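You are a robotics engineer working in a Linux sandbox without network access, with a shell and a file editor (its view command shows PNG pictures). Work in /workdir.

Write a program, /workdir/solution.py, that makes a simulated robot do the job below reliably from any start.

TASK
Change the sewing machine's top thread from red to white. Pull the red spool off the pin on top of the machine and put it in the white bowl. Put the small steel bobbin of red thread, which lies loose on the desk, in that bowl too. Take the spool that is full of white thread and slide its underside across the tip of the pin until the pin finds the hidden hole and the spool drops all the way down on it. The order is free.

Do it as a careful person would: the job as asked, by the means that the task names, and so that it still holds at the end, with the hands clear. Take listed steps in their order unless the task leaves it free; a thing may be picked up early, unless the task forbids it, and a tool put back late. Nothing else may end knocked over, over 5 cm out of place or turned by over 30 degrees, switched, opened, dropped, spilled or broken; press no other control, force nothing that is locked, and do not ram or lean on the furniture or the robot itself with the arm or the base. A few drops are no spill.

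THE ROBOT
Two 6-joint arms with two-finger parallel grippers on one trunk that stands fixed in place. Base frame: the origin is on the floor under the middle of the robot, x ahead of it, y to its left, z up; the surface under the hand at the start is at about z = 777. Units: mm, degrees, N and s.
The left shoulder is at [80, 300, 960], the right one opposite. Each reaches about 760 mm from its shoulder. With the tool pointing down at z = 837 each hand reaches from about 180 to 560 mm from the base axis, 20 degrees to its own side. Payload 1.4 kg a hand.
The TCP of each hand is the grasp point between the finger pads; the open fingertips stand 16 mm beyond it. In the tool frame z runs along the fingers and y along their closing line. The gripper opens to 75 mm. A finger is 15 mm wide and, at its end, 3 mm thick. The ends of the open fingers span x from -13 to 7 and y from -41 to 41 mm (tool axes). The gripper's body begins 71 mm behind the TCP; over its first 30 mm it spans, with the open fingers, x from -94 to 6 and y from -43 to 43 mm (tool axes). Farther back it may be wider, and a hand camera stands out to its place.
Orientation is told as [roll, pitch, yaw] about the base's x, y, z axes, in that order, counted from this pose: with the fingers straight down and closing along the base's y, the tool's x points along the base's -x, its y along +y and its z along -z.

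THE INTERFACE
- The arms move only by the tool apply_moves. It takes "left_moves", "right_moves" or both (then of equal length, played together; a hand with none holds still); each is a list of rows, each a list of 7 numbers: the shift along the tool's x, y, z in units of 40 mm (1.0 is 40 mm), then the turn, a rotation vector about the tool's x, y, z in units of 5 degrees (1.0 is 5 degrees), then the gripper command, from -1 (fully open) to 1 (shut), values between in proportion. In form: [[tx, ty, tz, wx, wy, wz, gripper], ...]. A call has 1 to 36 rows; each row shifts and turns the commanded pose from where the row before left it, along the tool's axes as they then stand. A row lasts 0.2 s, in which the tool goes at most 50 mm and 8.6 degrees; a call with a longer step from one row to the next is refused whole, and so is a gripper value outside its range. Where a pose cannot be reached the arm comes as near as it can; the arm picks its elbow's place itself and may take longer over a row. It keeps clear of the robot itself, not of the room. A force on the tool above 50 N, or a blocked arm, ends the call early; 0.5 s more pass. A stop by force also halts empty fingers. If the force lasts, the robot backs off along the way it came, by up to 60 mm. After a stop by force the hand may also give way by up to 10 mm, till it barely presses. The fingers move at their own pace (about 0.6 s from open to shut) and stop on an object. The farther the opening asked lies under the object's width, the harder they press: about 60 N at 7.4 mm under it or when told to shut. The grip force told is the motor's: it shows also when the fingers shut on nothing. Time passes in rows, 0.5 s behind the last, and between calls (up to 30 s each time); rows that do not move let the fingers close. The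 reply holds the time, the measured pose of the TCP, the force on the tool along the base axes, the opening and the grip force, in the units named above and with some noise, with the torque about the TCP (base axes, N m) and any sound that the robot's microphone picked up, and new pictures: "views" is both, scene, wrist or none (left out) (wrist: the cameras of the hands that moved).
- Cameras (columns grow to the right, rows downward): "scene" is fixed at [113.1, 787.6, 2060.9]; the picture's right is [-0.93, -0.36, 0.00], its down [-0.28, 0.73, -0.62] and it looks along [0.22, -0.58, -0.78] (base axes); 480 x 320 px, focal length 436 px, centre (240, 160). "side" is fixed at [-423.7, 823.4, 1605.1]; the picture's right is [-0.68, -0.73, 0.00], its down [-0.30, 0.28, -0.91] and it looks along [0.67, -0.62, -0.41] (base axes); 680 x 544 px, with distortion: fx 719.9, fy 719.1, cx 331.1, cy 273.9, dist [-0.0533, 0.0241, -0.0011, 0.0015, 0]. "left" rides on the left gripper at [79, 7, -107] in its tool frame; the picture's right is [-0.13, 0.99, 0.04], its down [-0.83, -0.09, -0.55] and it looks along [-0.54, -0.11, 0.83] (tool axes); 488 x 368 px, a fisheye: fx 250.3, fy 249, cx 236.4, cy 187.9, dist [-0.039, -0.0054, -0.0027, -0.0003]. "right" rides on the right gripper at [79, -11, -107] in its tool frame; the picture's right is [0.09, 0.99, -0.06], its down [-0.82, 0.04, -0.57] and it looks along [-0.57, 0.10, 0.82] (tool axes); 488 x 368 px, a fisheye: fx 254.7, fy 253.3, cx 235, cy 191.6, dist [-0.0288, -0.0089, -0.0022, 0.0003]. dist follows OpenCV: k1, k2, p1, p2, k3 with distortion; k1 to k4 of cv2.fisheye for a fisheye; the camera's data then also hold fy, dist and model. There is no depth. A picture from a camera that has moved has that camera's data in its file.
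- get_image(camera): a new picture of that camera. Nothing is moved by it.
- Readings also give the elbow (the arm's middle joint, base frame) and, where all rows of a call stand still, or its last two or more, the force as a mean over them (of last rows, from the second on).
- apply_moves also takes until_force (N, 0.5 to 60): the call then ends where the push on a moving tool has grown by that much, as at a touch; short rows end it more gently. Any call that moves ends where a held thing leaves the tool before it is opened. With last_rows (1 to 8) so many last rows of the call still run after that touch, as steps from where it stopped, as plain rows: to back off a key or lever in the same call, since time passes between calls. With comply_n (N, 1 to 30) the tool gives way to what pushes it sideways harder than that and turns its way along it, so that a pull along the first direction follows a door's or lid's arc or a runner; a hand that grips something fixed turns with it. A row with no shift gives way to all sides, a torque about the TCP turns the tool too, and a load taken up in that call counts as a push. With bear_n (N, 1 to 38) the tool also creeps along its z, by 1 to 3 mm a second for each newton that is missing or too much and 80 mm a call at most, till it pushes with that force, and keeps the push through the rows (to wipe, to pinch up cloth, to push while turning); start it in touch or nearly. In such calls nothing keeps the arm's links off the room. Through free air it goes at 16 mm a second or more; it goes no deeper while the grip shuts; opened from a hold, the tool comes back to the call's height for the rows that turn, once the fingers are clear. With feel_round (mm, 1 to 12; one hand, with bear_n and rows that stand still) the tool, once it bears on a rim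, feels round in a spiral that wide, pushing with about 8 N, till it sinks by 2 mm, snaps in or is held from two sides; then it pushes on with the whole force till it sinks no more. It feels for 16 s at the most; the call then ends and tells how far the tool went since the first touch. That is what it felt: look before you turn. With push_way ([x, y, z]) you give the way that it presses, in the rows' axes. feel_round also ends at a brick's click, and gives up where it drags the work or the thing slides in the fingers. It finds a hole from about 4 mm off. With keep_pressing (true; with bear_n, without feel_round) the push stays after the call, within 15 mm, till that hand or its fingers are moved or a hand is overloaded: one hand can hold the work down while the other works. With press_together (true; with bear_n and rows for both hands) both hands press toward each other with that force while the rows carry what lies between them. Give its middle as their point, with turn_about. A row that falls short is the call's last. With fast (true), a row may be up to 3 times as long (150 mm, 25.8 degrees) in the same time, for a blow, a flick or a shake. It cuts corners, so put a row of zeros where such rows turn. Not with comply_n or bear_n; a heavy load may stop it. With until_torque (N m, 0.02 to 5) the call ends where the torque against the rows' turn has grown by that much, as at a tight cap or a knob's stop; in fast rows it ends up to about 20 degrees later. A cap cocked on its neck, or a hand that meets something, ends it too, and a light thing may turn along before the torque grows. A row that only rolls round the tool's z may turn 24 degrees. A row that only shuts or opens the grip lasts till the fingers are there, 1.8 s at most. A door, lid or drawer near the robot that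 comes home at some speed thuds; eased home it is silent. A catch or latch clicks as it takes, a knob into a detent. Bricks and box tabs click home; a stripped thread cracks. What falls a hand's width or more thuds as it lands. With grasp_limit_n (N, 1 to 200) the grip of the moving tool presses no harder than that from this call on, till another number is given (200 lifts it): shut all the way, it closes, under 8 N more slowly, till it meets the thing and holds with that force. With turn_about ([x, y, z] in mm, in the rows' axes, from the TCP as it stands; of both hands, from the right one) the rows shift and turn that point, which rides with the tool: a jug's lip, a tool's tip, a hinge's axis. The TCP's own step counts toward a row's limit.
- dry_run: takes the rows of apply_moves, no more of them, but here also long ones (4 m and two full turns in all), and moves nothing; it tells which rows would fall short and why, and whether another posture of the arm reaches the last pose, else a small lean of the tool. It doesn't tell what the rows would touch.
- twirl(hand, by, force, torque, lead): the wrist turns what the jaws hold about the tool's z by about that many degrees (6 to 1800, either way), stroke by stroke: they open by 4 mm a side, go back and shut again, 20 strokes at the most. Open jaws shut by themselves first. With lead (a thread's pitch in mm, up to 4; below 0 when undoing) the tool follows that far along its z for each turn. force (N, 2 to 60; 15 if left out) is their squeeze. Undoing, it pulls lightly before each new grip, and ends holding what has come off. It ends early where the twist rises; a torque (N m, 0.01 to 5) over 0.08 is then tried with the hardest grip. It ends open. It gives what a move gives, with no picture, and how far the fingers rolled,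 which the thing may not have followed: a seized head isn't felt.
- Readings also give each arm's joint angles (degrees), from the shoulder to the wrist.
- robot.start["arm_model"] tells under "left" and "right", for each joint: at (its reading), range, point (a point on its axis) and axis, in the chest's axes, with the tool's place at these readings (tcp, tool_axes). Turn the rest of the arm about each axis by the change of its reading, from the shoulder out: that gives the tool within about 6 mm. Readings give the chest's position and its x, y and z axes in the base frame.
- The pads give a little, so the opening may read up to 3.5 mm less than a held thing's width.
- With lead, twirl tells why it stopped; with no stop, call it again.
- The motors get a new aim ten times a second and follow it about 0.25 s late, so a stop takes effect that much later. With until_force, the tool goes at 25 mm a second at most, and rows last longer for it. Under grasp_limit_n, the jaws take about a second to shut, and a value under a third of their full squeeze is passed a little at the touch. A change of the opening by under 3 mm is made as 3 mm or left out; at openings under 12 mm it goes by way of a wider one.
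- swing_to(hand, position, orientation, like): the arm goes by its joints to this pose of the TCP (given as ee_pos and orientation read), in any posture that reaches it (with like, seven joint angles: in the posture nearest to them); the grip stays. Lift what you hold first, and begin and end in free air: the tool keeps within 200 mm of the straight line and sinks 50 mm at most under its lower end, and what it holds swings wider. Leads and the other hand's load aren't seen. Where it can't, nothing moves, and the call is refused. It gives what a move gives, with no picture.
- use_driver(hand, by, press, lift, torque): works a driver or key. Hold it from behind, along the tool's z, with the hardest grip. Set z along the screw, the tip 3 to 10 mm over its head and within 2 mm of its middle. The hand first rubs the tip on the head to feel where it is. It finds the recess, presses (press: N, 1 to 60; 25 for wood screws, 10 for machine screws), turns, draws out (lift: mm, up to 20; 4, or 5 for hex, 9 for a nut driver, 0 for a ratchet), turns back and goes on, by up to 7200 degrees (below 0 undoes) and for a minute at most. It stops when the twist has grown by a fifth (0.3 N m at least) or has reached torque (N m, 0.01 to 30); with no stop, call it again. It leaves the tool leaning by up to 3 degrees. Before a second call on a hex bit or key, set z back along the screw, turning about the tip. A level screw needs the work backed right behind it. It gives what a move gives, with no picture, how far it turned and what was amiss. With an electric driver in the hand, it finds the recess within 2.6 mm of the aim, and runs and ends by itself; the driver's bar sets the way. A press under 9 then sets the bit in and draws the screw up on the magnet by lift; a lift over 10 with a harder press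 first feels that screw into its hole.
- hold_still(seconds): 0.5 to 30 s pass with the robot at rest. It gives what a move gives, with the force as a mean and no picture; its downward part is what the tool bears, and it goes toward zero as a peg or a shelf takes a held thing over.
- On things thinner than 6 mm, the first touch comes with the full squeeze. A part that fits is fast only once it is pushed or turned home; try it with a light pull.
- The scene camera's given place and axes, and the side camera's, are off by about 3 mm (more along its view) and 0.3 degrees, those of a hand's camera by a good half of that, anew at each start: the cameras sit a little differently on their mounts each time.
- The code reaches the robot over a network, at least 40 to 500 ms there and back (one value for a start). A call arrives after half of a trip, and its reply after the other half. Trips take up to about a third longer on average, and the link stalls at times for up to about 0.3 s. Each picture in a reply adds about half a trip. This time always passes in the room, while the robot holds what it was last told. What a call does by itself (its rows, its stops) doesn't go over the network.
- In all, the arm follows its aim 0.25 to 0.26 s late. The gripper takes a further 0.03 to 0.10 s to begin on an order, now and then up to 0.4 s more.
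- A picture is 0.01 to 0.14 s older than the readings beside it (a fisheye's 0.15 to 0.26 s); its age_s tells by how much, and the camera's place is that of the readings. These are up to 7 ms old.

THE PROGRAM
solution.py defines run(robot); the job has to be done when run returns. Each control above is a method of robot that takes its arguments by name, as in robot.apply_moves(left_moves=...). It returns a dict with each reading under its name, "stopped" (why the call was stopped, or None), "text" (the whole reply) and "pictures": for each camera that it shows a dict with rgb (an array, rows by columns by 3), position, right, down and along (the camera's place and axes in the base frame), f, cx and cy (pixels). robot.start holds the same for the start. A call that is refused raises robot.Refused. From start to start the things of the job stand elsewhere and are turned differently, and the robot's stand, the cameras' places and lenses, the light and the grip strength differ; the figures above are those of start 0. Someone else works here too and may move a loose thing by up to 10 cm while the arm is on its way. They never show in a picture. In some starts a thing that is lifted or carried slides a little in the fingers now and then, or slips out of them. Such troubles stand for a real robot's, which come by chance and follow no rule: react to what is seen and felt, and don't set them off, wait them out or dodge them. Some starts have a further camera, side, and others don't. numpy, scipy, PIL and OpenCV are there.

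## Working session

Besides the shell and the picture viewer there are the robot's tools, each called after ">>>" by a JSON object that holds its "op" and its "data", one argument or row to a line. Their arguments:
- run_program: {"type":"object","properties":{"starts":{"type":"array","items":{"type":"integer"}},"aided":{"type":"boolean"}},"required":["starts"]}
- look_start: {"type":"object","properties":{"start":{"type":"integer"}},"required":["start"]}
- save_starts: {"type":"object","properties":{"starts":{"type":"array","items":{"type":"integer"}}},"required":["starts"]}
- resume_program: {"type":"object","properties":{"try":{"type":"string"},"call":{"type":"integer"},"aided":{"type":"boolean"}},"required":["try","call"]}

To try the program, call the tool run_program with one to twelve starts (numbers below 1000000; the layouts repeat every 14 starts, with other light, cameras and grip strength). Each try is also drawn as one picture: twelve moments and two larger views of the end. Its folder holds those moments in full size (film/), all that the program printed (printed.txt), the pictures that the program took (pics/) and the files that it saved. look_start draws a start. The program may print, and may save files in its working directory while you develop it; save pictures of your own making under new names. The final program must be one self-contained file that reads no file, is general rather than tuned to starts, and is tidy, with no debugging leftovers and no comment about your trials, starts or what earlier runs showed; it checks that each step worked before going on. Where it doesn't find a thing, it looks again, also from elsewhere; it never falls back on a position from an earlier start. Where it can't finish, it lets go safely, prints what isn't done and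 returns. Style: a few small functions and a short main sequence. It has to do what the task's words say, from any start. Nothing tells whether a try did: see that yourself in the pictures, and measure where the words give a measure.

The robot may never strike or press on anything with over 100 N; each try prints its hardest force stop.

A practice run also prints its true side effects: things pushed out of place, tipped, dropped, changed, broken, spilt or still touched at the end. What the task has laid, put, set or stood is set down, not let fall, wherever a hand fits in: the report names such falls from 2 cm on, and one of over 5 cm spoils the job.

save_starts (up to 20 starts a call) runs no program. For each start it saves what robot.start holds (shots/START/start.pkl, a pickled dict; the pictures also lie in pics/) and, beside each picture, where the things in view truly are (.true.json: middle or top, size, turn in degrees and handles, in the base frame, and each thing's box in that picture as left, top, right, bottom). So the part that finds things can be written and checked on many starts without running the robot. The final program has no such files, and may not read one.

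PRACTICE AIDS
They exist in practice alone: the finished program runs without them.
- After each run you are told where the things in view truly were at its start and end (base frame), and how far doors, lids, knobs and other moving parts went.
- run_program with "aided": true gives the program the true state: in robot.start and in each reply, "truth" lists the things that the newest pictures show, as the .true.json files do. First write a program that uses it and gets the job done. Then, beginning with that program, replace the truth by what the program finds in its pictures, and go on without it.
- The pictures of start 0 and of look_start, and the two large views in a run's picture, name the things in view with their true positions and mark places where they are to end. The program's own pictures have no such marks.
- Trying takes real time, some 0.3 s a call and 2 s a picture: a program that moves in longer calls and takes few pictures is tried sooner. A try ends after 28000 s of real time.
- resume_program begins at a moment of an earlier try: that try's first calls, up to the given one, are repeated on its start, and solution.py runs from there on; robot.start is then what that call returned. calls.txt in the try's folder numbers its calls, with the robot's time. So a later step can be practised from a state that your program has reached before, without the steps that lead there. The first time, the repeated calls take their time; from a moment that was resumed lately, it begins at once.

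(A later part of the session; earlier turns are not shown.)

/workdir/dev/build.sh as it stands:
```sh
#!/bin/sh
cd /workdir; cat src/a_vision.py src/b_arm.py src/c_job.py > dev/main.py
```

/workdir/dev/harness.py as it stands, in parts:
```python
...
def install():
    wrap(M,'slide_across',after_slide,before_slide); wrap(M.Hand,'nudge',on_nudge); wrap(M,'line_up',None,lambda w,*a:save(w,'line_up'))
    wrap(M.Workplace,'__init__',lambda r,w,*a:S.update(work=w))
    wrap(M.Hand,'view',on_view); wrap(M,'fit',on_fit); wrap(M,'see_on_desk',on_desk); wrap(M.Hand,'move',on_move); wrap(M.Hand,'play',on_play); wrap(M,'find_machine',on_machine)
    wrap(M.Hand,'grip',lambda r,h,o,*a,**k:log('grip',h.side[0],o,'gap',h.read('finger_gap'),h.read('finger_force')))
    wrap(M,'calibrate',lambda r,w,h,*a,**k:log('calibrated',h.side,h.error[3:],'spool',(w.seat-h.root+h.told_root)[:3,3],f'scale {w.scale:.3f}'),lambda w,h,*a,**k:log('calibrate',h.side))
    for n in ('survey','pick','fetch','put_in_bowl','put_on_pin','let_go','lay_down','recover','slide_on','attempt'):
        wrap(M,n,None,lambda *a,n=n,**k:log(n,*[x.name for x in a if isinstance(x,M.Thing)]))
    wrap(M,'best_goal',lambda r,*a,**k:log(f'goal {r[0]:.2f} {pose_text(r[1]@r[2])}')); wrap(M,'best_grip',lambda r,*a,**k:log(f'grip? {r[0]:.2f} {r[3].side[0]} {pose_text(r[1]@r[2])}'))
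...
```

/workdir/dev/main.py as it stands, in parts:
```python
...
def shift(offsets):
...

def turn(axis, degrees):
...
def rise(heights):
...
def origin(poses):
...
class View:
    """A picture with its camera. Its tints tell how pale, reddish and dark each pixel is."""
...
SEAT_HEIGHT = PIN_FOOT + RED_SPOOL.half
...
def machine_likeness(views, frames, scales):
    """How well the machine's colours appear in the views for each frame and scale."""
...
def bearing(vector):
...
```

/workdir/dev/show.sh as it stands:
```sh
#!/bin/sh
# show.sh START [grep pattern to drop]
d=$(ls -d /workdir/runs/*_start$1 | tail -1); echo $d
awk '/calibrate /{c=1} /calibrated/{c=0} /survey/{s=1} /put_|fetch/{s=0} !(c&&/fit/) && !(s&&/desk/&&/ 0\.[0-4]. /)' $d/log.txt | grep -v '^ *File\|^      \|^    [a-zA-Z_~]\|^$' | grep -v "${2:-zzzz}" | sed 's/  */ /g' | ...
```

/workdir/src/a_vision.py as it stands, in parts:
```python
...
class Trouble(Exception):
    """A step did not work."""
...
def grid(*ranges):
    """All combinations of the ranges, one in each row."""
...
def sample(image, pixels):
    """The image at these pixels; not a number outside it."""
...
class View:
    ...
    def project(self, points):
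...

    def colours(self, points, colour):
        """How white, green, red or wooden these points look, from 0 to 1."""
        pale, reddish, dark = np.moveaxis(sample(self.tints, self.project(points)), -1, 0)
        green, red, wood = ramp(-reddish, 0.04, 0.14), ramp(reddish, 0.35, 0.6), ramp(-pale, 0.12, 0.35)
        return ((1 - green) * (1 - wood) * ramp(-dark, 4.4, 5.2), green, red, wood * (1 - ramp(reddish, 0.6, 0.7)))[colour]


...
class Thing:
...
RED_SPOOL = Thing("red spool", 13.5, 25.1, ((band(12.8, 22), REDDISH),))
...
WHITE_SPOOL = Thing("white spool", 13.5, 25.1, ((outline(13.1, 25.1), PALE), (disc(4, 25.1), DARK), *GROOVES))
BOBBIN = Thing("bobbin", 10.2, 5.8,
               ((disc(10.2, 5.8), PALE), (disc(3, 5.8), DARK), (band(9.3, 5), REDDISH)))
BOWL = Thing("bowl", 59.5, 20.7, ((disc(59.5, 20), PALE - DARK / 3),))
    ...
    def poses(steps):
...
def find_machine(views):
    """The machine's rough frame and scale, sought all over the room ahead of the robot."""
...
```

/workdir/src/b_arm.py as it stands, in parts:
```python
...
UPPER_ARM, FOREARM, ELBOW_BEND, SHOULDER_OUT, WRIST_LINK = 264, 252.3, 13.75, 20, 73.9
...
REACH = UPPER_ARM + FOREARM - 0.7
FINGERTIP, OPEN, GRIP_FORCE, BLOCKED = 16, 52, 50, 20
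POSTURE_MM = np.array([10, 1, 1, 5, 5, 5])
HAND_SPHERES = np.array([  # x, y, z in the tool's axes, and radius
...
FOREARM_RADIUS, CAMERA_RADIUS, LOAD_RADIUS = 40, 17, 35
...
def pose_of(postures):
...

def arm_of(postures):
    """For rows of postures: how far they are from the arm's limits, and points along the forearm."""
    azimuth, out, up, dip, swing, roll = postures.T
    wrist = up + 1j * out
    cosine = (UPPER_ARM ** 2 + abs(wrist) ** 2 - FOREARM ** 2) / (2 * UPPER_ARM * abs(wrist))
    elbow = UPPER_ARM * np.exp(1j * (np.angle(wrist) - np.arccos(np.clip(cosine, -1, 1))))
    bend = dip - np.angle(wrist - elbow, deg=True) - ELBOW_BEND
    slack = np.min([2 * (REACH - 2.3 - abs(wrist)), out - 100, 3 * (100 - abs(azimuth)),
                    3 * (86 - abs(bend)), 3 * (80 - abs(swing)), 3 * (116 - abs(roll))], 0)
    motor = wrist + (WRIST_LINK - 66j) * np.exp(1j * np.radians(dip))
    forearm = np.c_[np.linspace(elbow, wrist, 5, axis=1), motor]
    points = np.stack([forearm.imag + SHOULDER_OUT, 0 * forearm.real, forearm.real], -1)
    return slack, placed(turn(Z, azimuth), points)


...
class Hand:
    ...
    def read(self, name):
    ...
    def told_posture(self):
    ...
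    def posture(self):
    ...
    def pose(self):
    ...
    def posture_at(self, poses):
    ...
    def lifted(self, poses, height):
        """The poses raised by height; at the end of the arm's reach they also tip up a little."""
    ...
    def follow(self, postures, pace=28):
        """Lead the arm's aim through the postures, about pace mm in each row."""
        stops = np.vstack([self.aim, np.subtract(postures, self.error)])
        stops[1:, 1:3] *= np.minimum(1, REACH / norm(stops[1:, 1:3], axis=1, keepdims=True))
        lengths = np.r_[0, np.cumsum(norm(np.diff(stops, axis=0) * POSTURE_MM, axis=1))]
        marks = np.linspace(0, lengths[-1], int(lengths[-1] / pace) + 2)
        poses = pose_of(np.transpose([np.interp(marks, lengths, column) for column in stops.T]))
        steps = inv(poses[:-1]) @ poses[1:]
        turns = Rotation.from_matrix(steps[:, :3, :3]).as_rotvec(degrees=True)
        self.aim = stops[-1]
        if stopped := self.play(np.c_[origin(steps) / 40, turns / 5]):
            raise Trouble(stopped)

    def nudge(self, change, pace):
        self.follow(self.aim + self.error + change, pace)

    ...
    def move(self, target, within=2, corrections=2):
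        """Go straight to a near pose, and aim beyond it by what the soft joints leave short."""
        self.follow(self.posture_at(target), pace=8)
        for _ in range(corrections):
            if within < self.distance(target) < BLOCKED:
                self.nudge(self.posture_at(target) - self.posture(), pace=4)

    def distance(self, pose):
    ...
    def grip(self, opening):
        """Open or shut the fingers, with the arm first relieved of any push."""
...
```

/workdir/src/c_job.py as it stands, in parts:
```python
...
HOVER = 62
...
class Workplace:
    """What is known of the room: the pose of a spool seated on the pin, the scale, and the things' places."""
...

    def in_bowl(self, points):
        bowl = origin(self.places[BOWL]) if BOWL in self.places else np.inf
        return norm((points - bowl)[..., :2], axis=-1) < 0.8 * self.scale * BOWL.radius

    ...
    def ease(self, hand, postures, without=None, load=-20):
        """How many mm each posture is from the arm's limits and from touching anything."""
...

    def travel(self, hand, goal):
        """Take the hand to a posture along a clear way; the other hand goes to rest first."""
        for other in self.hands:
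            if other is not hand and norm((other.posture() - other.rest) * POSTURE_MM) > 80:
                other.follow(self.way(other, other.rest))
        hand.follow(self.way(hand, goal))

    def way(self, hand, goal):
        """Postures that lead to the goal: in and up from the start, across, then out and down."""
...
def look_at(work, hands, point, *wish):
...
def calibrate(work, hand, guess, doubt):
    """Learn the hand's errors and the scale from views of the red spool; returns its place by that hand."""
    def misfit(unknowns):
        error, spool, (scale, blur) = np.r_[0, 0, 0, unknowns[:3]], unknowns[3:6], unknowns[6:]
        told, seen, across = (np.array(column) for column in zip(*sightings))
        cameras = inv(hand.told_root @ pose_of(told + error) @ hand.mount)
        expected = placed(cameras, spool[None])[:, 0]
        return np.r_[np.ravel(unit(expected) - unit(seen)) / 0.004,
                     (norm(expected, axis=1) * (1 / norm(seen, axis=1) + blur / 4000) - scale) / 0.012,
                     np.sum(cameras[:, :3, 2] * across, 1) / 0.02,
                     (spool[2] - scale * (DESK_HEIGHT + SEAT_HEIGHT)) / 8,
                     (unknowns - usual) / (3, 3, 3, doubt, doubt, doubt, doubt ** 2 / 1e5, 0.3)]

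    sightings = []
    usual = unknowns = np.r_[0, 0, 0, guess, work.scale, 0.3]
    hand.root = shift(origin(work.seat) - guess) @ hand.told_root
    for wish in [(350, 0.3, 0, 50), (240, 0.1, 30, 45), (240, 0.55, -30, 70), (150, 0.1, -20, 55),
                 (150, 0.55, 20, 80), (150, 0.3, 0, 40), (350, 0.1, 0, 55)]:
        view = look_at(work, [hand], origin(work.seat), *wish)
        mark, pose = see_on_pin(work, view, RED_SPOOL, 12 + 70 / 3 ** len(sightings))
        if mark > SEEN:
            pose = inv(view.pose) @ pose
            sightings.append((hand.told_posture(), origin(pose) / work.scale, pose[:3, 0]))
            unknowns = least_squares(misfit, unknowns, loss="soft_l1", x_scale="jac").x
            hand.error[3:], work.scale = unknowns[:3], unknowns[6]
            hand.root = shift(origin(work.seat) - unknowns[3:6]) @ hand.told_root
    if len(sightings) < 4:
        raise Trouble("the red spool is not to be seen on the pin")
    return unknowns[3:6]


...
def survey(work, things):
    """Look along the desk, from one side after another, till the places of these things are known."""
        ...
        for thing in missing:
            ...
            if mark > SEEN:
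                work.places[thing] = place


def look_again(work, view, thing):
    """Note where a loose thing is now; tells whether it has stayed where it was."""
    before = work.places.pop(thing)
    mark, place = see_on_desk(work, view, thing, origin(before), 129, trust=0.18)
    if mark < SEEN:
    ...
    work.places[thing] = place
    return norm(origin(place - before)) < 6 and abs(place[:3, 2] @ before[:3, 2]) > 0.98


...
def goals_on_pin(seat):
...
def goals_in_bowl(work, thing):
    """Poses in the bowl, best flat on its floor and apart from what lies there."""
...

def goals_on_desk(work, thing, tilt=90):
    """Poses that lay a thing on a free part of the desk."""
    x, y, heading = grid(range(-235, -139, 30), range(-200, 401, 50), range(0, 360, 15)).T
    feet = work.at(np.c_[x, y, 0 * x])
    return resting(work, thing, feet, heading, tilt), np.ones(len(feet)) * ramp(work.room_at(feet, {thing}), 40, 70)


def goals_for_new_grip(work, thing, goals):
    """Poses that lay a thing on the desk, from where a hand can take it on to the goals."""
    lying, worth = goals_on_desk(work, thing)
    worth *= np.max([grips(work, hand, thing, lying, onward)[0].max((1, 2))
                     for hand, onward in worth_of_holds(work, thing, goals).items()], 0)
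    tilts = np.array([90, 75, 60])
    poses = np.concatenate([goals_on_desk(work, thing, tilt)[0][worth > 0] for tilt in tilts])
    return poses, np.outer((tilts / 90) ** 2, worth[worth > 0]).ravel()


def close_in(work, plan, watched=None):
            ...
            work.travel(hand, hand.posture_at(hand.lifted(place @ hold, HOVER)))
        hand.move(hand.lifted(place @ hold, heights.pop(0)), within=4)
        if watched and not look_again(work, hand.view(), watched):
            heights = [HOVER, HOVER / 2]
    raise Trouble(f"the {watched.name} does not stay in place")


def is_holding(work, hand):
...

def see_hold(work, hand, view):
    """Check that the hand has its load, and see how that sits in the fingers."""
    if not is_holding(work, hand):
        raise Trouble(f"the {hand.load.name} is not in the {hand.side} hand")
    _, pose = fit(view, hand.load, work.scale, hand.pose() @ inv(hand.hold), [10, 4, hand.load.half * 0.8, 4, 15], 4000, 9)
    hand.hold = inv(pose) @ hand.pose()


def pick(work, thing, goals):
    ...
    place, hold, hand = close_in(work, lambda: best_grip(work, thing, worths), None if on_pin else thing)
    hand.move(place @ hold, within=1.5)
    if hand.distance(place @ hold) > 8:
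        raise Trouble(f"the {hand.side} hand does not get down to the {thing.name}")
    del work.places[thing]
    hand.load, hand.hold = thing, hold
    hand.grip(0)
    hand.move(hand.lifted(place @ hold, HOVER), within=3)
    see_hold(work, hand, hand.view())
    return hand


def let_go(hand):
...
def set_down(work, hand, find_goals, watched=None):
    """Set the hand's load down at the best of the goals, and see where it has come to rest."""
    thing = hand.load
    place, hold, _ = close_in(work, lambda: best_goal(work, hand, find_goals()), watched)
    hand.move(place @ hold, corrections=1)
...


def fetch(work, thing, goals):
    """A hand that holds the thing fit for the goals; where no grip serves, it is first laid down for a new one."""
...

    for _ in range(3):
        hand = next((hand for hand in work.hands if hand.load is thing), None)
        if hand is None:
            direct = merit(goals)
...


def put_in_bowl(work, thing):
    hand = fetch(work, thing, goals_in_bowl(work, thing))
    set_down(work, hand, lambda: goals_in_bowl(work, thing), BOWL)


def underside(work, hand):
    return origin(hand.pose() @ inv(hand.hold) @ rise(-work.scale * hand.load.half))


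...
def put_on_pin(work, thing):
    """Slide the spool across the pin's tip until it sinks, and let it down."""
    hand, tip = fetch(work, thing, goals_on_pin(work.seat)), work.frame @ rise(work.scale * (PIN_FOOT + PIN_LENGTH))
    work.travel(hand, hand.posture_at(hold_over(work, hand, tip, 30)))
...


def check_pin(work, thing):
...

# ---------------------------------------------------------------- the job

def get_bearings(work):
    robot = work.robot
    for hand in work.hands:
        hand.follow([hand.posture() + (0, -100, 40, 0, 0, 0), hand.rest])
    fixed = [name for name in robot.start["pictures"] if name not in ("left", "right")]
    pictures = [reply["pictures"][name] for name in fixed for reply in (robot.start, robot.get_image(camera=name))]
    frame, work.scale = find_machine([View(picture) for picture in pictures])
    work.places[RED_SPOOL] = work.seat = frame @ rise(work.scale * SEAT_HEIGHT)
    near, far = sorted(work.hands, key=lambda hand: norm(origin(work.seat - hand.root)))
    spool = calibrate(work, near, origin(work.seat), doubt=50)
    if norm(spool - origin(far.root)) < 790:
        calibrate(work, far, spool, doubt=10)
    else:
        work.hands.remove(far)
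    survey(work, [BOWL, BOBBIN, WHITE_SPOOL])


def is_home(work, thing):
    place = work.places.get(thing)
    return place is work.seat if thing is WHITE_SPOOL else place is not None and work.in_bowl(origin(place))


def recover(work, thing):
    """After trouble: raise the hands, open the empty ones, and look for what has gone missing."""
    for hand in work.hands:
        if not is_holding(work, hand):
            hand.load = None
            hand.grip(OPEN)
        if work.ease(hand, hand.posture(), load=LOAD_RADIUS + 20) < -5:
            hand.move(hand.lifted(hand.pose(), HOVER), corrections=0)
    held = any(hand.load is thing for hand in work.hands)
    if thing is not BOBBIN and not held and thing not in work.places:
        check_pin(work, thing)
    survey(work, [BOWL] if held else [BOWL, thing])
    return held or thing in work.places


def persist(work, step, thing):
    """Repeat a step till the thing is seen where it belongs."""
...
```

View /workdir/dev/s.png

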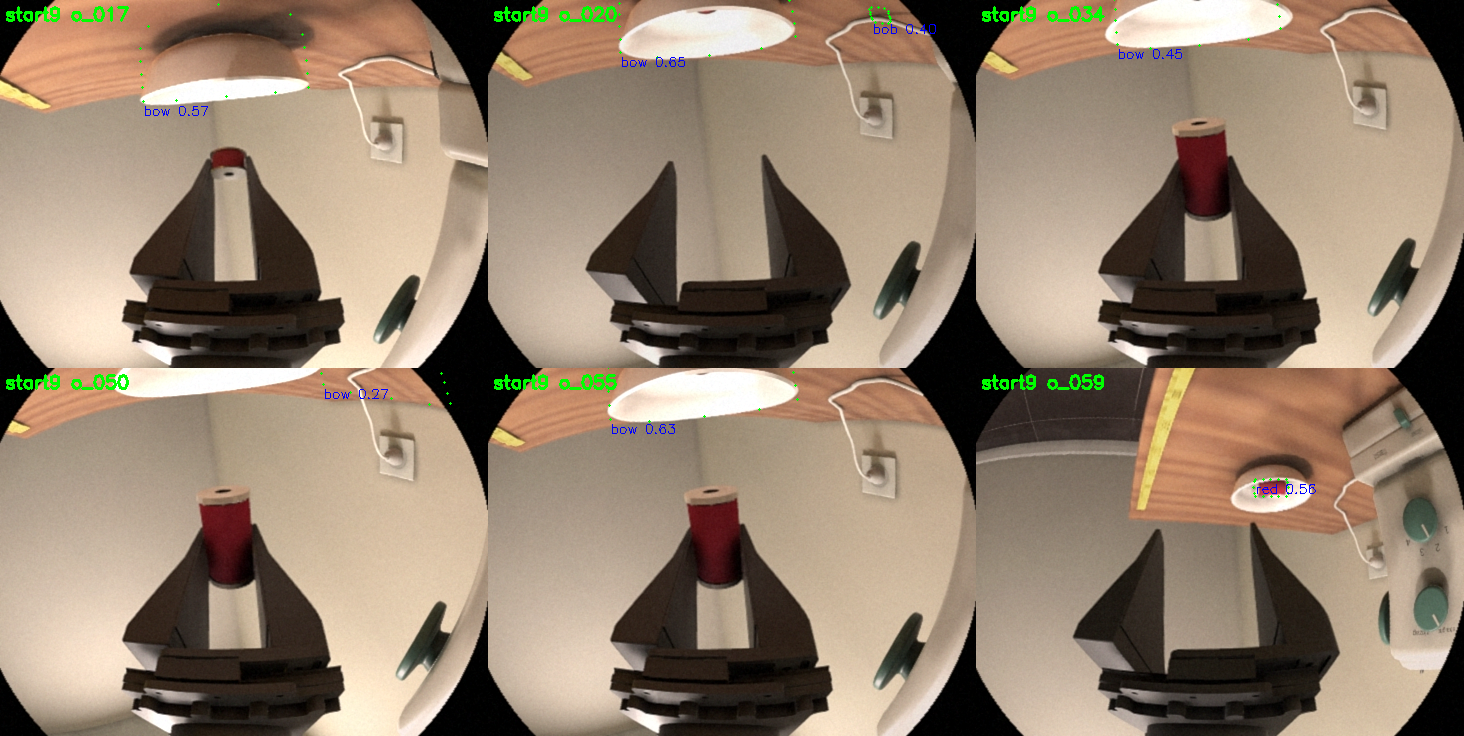

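```bash
cd /workdir && sh dev/build.sh && cat > dev/t_yaw.py <<'EOF'
import sys,pickle,glob; sys.path.insert(0,'/workdir/dev')
from main import *
from scipy.ndimage import gaussian_filter1d as G
np.set_printoptions(precision=1,suppress=True,linewidth=200)
def load(d,n):
    r=pickle.load(open(f'{d}/v_{n:03d}.pkl','rb')); v=View(r['picture']); v.pose=r['pose']; return v,r
for f in sorted(glob.glob('/workdir/runs/0[12][680]*/machine.pkl')):
    d=f[:-12]; out=[]
    for ns in ([7],[6],[5],[5,6,7],[3,4,5,6,7]):
        V=[load(d,n)[0] for n in ns]; r=load(d,7)[1]; yaw=r['truth']['spool pin']['yaw']
        a=np.arange(-90,90,.5); seats=shift(origin(r['seat']))@turn(Z,yaw+a)
        m=G(machine_likeness(V,seats@rise(-SEAT_HEIGHT*r['scale']),np.full(len(a),r['scale'])),2)
        out+=[a[m.argmax()],m.max()-m[abs(a)>12].max()]
    print(d[-12:],'first %.1f'%(bearing(r['seat'][:3,0])-yaw),np.array(out[::2]),np.array(out[1::2]))
EOF
python3 dev/t_yaw.py; cat dev/t_desk.py
```

```text
s/016_start0 first -1.2 [ -4.  -15.   -5.   -4.5  -3. ] [5.9 0.  0.5 7.2 7.8]
s/016_start1 first -2.5 [  5.5 -15.  -71.5  -6.5  -1. ] [4.4 0.  0.  2.8 4.1]
/016_start12 first -2.2 [ -5.  -19.   -6.5  -6.   -6. ] [5.1 0.  1.1 4.1 4. ]
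/016_start13 first -3.0 [-19.  -13.5 -25.  -20.   -8. ] [0.  0.  0.  0.  0.5]
s/016_start2 first 1.6 [-2.5 -2.5 56.  -2.5 -2.5] [14.2  5.7  0.  22.8 32.4]
s/016_start9 first -1.5 [-6.   7.  89.5 -6.  -5.5] [0.6 1.  0.  0.9 4.1]
s/018_start1 first -2.5 [-1.5 -2.  -2.5 -2.  -1.5] [15.5  5.1  1.7 23.  26.4]
/018_start13 first -3.0 [-2.5 -1.  -2.5 -2.  -2. ] [11.   3.8  0.2 17.1 22.4]
s/018_start2 first -3.4 [ 3.5 -7.5 79.5 -5.5 -5.5] [5.7 0.8 0.  8.  9.2]
s/018_start9 first -1.5 [ -6.5  -6.  -90.   -6.5  -6. ] [1.9 0.1 0.  1.9 9.6]
s/020_start4 first -0.2 [0. 0. 0. 0. 0.] [11.9  3.   3.  22.  21.7]
s/020_start5 first 72.6 [1.  0.  0.5 0.5 0.5] [14.1  3.2  3.3 22.1 39.3]
s/020_start6 first -3.1 [-2.  -2.5 -2.5 -2.5 -2.5] [14.7  4.5  2.8 26.1 29.6]
s/020_start7 first 0.4 [ -5.  -20.5 -46.   -5.   -5. ] [2.4 0.  0.  3.7 5.1]
"""t_desk.py module run-glob... : marks of hits and false findings of see_on_desk (no trust)."""
import sys,pickle,glob,importlib; sys.path.insert(0,'/workdir/dev')
import numpy as np
from crop import calls
from summ import truth
M=importlib.import_module(sys.argv[1])
np.set_printoptions(precision=2,suppress=True,linewidth=200)
NAME={'bowl':'button bowl','bobbin':'red bobbin','white spool':'white thread spool','red spool':'red thread spool'}
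TH={t.name:t for t in (M.RED_SPOOL,M.WHITE_SPOOL,M.BOBBIN,M.BOWL)}
def one(a):
    run,c=a; d=pickle.load(open(f'{run}/v_{c[1]:03d}.pkl','rb')); v=M.View(d['picture']); v.pose=d['pose']
    w=M.Workplace.__new__(M.Workplace); w.seat,w.scale=d['seat'],d['scale']
    off=M.origin(w.seat)-truth(int(run.split('start')[1])%14)['red thread spool']['centre']
    w.places={M.BOWL:M.shift(d['truth']['button bowl']['centre']+off)}
    m,p=M.see_on_desk(w,v,TH[c[2]],c[4],max(c[5],129)); e=M.origin(p)-off-d['truth'][NAME[c[2]]]['centre']
    return c[2],'survey' if c[5]>150 else 'near',f'{run[-10:]}:{c[1]}',m,e,(run,c[1],w.scale,p)
if __name__=='__main__':
    from multiprocessing import Pool
    A=[]
    for g in sys.argv[2:]:
        for run in sorted(glob.glob('/workdir/runs/'+g)):
            C=[c for c in calls(run) if c[0]=='desk' and c[5]>100]; A+=[(run,c) for c in C[:45]]
    R=Pool(2).map(one,A); pickle.dump(R,open('/tmp/desk.pkl','wb'))
    for t in TH:
        for k in ('survey','near'):
            r=[x for x in R if x[:2]==(t,k)]; hit=[x for x in r if np.linalg.norm(x[4])<20]; bad=[x for x in r if np.linalg.norm(x[4])>=20]
            if not r: continue
            hit.sort(key=lambda x:x[3]); bad.sort(key=lambda x:-x[3]); E=np.array([x[4] for x in hit])
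            print(t,k,len(hit),'hits low',[f'{x[2]} {x[3]:.2f}' for x in hit[:3]],f'med {hit[len(hit)//2][3]:.2f} dz {E[:,2].mean():.1f}+-{E[:,2].std():.1f}' if hit else '','|',len(bad),'false',[f'{x[2]} {x[3]:.2f}' for x in bad[:3]])
```

```bash
cd /workdir && python3 - <<'EOF'
def sub(path, pairs):
    s=open(path).read()
    for a,b in pairs:
        assert s.count(a)==1,(path,a)
        s=s.replace(a,b)
    open(path,'w').write(s)
sub('src/b_arm.py',[
('''FINGERTIP, OPEN, GRIP_FORCE, BLOCKED = 16, 52, 50, 20
''','''WRIST_LIMITS = np.array([87.5, 87.5, 117.5])
FINGERTIP, OPEN, GRIP_FORCE, USUAL_LAG = 16, 52, 50, 16
'''),
('''def arm_of(postures):
    """For rows of postures: how far they are from the arm's limits, and points along the forearm."""
    azimuth, out, up, dip, swing, roll = postures.T
    wrist = up + 1j * out
    cosine = (UPPER_ARM ** 2 + abs(wrist) ** 2 - FOREARM ** 2) / (2 * UPPER_ARM * abs(wrist))
    elbow = UPPER_ARM * np.exp(1j * (np.angle(wrist) - np.arccos(np.clip(cosine, -1, 1))))
    bend = dip - np.angle(wrist - elbow, deg=True) - ELBOW_BEND
    slack = np.min([2 * (REACH - 2.3 - abs(wrist)), out - 100, 3 * (100 - abs(azimuth)),
                    3 * (86 - abs(bend)), 3 * (80 - abs(swing)), 3 * (116 - abs(roll))], 0)
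''','''def joints_of(postures):
    """For rows of postures: elbow and wrist as up + 1j * out, and the angles of the wrist's joints."""
    _, out, up, dip, swing, roll = postures.T
    wrist = up + 1j * out
    cosine = (UPPER_ARM ** 2 + abs(wrist) ** 2 - FOREARM ** 2) / (2 * UPPER_ARM * abs(wrist))
    elbow = UPPER_ARM * np.exp(1j * (np.angle(wrist) - np.arccos(np.clip(cosine, -1, 1))))
    return elbow, wrist, np.c_[dip - np.angle(wrist - elbow, deg=True) - ELBOW_BEND, swing, roll]


def keep_in_reach(postures):
    postures[:, 1:3] *= np.minimum(1, REACH / norm(postures[:, 1:3], axis=1, keepdims=True))
    angles = joints_of(postures)[2]
    postures[:, 3:] += np.clip(angles, -WRIST_LIMITS, WRIST_LIMITS) - angles


def arm_of(postures):
    """For rows of postures: how far they are from the arm's limits, and points along the forearm."""
    azimuth, out, _, dip, _, _ = postures.T
    elbow, wrist, angles = joints_of(postures)
    slack = np.min([2 * (REACH - 2.3 - abs(wrist)), out - 100, 3 * (100 - abs(azimuth)),
                    *3 * (WRIST_LIMITS - (1.5, 7.5, 1.5) - abs(angles)).T], 0)
'''),
('''        stops[1:, 1:3] *= np.minimum(1, REACH / norm(stops[1:, 1:3], axis=1, keepdims=True))
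''',''),
('''        poses = pose_of(np.transpose([np.interp(marks, lengths, column) for column in stops.T]))
        steps = inv(poses[:-1]) @ poses[1:]
''','''        aims = np.transpose([np.interp(marks, lengths, column) for column in stops.T])
        keep_in_reach(aims[1:])
        steps = inv(pose_of(aims[:-1])) @ pose_of(aims[1:])
'''),
("self.aim = stops[-1]","self.aim = aims[-1]"),
('''    def nudge(self''','''    def fly(self, postures):
        """Follow a way through free air, where the arm's true aim is never far from the arm."""
        if self.distance(self.root @ pose_of(self.aim + self.error)) > USUAL_LAG:
            self.aim = self.told_posture()
        self.follow(postures)

    def nudge(self'''),
("< BLOCKED:","< USUAL_LAG:"),
])
s=open('src/c_job.py').read()
job=s[s.index('# ---------------------------------------------------------------- the job'):]
sub('src/c_job.py',[
("other.follow(self.way(other, other.rest))","other.fly(self.way(other, other.rest))"),
("hand.follow(self.way(hand, goal))","hand.fly(self.way(hand, goal))"),
('''    """Learn the hand's errors and the scale from views of the red spool; returns its place by that hand."""''',
 '''    """Learn the hand's errors and the scale from views of the red spool; tells whether that has worked."""'''),
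('''    hand.root = shift(origin(work.seat) - guess) @ hand.told_root
''','''    hand.root, hand.error[3:] = shift(origin(work.seat) - guess) @ hand.told_root, 0
'''),
('''    if len(sightings) < 4:
        raise Trouble("the red spool is not to be seen on the pin")
    return unknowns[3:6]
''','''        elif not sightings:
            break
    return len(sightings) >= 4
'''),
('''    return norm(origin(place - before)) < 6 and''','''    return norm(origin(place - before)) < 4 + thing.radius / 7 and'''),
('''        hand.move(hand.lifted(place @ hold, heights.pop(0)), within=4)
        if watched and not look_again(work, hand.view(), watched):
            heights = [HOVER, HOVER / 2]
''','''        hand.reach(hand.lifted(place @ hold, heights.pop(0)), within=4)
        if watched and (view := hand.view()).shows(origin(work.places[watched]) + watched.half * Z):
            if not look_again(work, view, watched):
                heights = [HOVER, HOVER / 2]
'''),
('''    hand.move(place @ hold, within=1.5)
    if hand.distance(place @ hold) > 8:
        raise Trouble(f"the {hand.side} hand does not get down to the {thing.name}")
''','''    hand.reach(place @ hold, within=1.5)
'''),
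('''    hand.grip(0)
''','''    hand.grip(0)
    check_load(work, hand)
'''),
('''def see_hold(work, hand, view):
    """Check that the hand has its load, and see how that sits in the fingers."""
    if not is_holding(work, hand):
        raise Trouble(f"the {hand.load.name} is not in the {hand.side} hand")
''','''def check_load(work, hand):
    if not is_holding(work, hand):
        raise Trouble(f"the {hand.load.name} is not in the {hand.side} hand")


def see_hold(work, hand, view):
    """See how the hand's load sits in the fingers."""
    check_load(work, hand)
'''),
('''    """Set the hand's load down at the best of the goals, and see where it has come to rest."""
    thing = hand.load
''','''    """Set the hand's load down at the best of the goals."""
'''),
('''    work.places[thing] = place
    let_go(hand)
    view = hand.view()
    for seen in filter(None, (watched, thing)):
        look_again(work, view, seen)
''','''    work.places[hand.load] = place
    let_go(hand)
'''),
('''    set_down(work, hand, lambda: goals_in_bowl(work, thing), BOWL)
''','''    set_down(work, hand, lambda: goals_in_bowl(work, thing), BOWL)
    view = look_at(work, [hand], origin(work.places[BOWL]), 170, 0.25, 0, 0)
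    look_again(work, view, BOWL)
    work.places[thing] = work.places[BOWL]
    look_again(work, view, thing)
'''),
(job,'''# ---------------------------------------------------------------- the job

def get_bearings(work):
    """Find the machine, and keep the hands that reach its pin and are calibrated on it."""
    cameras = work.robot.start["pictures"]
    views = [View(picture) for name, picture in cameras.items() if name not in ("left", "right")]
    for sweep in (0, 30, -30):
        for hand in work.hands:
            hand.follow([hand.posture() + (0, -100, 40, 0, 0, 0), hand.rest + (sweep, 0, 0, 0, 0, 0)])
        views += [View(work.robot.get_image(camera=name)["pictures"][name]) for name in cameras]
        frame, work.scale = find_machine(views)
        work.places[RED_SPOOL] = work.seat = frame @ rise(work.scale * SEAT_HEIGHT)
        near, far = sorted(work.hands, key=lambda hand: norm(origin(work.seat - hand.told_root)))
        if calibrate(work, near, origin(work.seat), doubt=50):
            spool = origin(work.seat - near.root + near.told_root)
            if norm(spool - origin(far.told_root)) > 790 or not calibrate(work, far, spool, doubt=10):
                work.park([far])
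                work.hands.remove(far)
            return
    raise Trouble("no machine with a red spool is to be seen")


def is_home(work, thing):
    place = work.places.get(thing)
    return place is work.seat if thing is WHITE_SPOOL else place is not None and work.in_bowl(origin(place))


def locate(work, thing):
    """Look for the thing unless its place is known; tells whether it is known then."""
    if thing not in work.places and not work.holder(thing):
        if thing is not BOBBIN:
            check_pin(work, thing)
        survey(work, [thing])
    return thing in work.places or work.holder(thing)


def recover(work):
    """After trouble: open the empty hands, and raise those that are down at something."""
    for hand in work.hands:
        if not is_holding(work, hand):
            hand.load = None
            hand.grip(OPEN)
        if work.ease(hand, hand.posture(), load=LOAD_RADIUS + 20) < -5:
            hand.move(hand.lifted(hand.pose(), HOVER), corrections=0)


def put_aside(work, thing):
    if hand := work.holder(thing):
        set_down(work, hand, lambda: goals_on_desk(work, thing, [0, 90]))


def persist(work, step, thing):
    """Repeat a step till the thing is seen where it belongs; if that fails, lay it on the desk."""
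    troubled = False
    for step in [step] * 6 + [put_aside] * 2:
        try:
            if troubled:
                recover(work)
            survey(work, [BOWL])
            if not locate(work, thing) or is_home(work, thing):
                return
            step(work, thing)
            troubled = False
        except Trouble as trouble:
            print(f"Trouble with the {thing.name}: {trouble}")
            troubled = True


def run(robot):
    work = Workplace(robot)
    try:
        get_bearings(work)
        survey(work, [BOWL, BOBBIN, WHITE_SPOOL])
        persist(work, put_in_bowl, BOBBIN)
        persist(work, put_in_bowl, RED_SPOOL)
        persist(work, put_on_pin, WHITE_SPOOL)
        work.park(work.hands)
    except (Trouble, robot.Refused) as trouble:
        print(f"Stopped: {trouble}")
    for thing, home in [(BOBBIN, "in the bowl"), (RED_SPOOL, "in the bowl"), (WHITE_SPOOL, "on the pin")]:
        if not is_home(work, thing):
            print(f"Not done: the {thing.name} is not seen {home}.")
'''),
('''    def travel(self, hand, goal):
        """Take the hand to a posture along a clear way; the other hand goes to rest first."""
        for other in self.hands:
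            if other is not hand and norm((other.posture() - other.rest) * POSTURE_MM) > 80:
                other.fly(self.way(other, other.rest))
''','''    def park(self, hands):
        for hand in hands:
            if norm((hand.posture() - hand.rest) * POSTURE_MM) > 80:
                hand.fly(self.way(hand, hand.rest))

    def travel(self, hand, goal):
        """Take the hand to a posture along a clear way; the other hand goes to rest first."""
        self.park(set(self.hands) - {hand})
'''),
('''    def in_bowl(self''','''    def holder(self, thing):
        return next((hand for hand in self.hands if hand.load is thing), None)

    def in_bowl(self'''),
('''        hand = next((hand for hand in work.hands if hand.load is thing), None)
''','''        hand = work.holder(thing)
'''),
('''def goals_on_desk(work, thing, tilt=90):
    """Poses that lay a thing on a free part of the desk."""
    x, y, heading = grid(range(-235, -139, 30), range(-200, 401, 50), range(0, 360, 15)).T
''','''def goals_on_desk(work, thing, tilts):
    """Poses that put a thing on a free part of the desk."""
    tilt, x, y, heading = grid(tilts, range(-235, -139, 30), range(-200, 401, 50), range(0, 360, 15)).T
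'''),
('''    lying, worth = goals_on_desk(work, thing)
''','''    lying, worth = goals_on_desk(work, thing, [90])
'''),
('''    poses = np.concatenate([goals_on_desk(work, thing, tilt)[0][worth > 0] for tilt in tilts])
    return poses, np.outer((tilts / 90) ** 2, worth[worth > 0]).ravel()
''','''    worth = np.outer((tilts / 90) ** 2, worth).ravel()
    return goals_on_desk(work, thing, tilts)[0][worth > 0], worth[worth > 0]
'''),
('''def put_in_bowl(work, thing):
''','''def put_in_bowl(work, thing):
    """Lay the thing in the bowl, and see that it lies there."""
    if BOWL not in work.places:
        raise Trouble("the bowl is not to be found")
'''),
('''    hand, tip = fetch(work, thing, goals_on_pin(work.seat)), work.frame''','''    if work.places.get(RED_SPOOL) is work.seat:
        raise Trouble("the red spool is still on the pin")
    hand, tip = fetch(work, thing, goals_on_pin(work.seat)), work.frame'''),
])
sub('src/a_vision.py',[('''    def colours(self''','''    def shows(self, point):
        return np.isfinite(sample(self.tints, self.project(point[None]))).all()

    def colours(self''')])
EOF
sed -i "s/'survey','pick'/'pick'/" dev/harness.py; sed -i 's#/survey/{s=1}#/calibrated/{s=1}#' dev/show.sh
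```

```text
(no output)
```

```bash
cd /workdir && cat > dev/ed.py <<'EOF'
def sub(path, pairs):
    s=open(path).read()
    for a,b in pairs:
        assert s.count(a)==1,(path,s.count(a),a)
        s=s.replace(a,b)
    open(path,'w').write(s)
EOF
python3 - <<'EOF'
import sys; sys.path.insert(0,'dev')
from ed import sub
sub('src/b_arm.py',[
("USUAL_LAG = 16, 52, 50, 16","USUAL_LAG = 16, 52, 50, 8"),
("self.error)) > USUAL_LAG:","self.error)) > 1.6 * USUAL_LAG:"),
('''            if within < self.distance(target) < USUAL_LAG:
                self.nudge(self.posture_at(target) - self.posture(), pace=4)
''','''            if (miss := self.distance(target)) > within:
                self.nudge((self.posture_at(target) - self.posture()) * min(1, USUAL_LAG / miss), pace=4)

    def reach(self, target, within):
        self.move(target, within)
        if self.distance(target) > within + 7:
            raise Trouble(f"the {self.side} hand does not get where it is sent")
''')])
EOF
sh dev/build.sh; python3 dev/t_desk.py main '016*' '018_start1' '018_start9' '020_start[47]' | cut -c1-260
```

```text
red spool near 8 hits low ['020_start4:25 0.50', '16_start13:31 0.52', '16_start12:24 0.55'] med 0.61 dz -1.9+-2.2 | 0 false []
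white spool survey 19 hits low ['016_start1:18 0.42', '018_start1:18 0.43', '016_start1:17 0.50'] med 0.54 dz 1.9+-3.2 | 21 false ['020_start7:16 0.42', '016_start9:8 0.40', '16_start12:8 0.39']
white spool near 45 hits low ['018_start1:32 0.34', '018_start1:31 0.36', '016_start1:35 0.36'] med 0.49 dz -2.1+-3.3 | 0 false []
bobbin survey 19 hits low ['016_start9:44 0.45', '016_start9:8 0.47', '018_start9:8 0.47'] med 0.58 dz -1.9+-5.5 | 34 false ['020_start7:15 0.46', '016_start0:15 0.43', '016_start0:18 0.42']
bobbin near 39 hits low ['016_start2:17 0.42', '16_start13:27 0.45', '16_start12:20 0.46'] med 0.59 dz -1.8+-2.9 | 2 false ['018_start9:20 0.40', '016_start9:43 0.39']
bowl survey 23 hits low ['020_start4:8 0.42', '016_start9:37 0.44', '016_start9:23 0.47'] med 0.65 dz 2.2+-2.1 | 37 false ['016_start2:11 0.44', '016_start9:11 0.39', '018_start9:11 0.38']
bowl near 71 hits low ['016_start9:19 0.41', '016_start9:16 0.42', '016_start9:34 0.42'] med 0.61 dz 1.0+-2.5 | 12 false ['016_start9:21 0.49', '016_start9:35 0.45', '016_start9:42 0.44']
```

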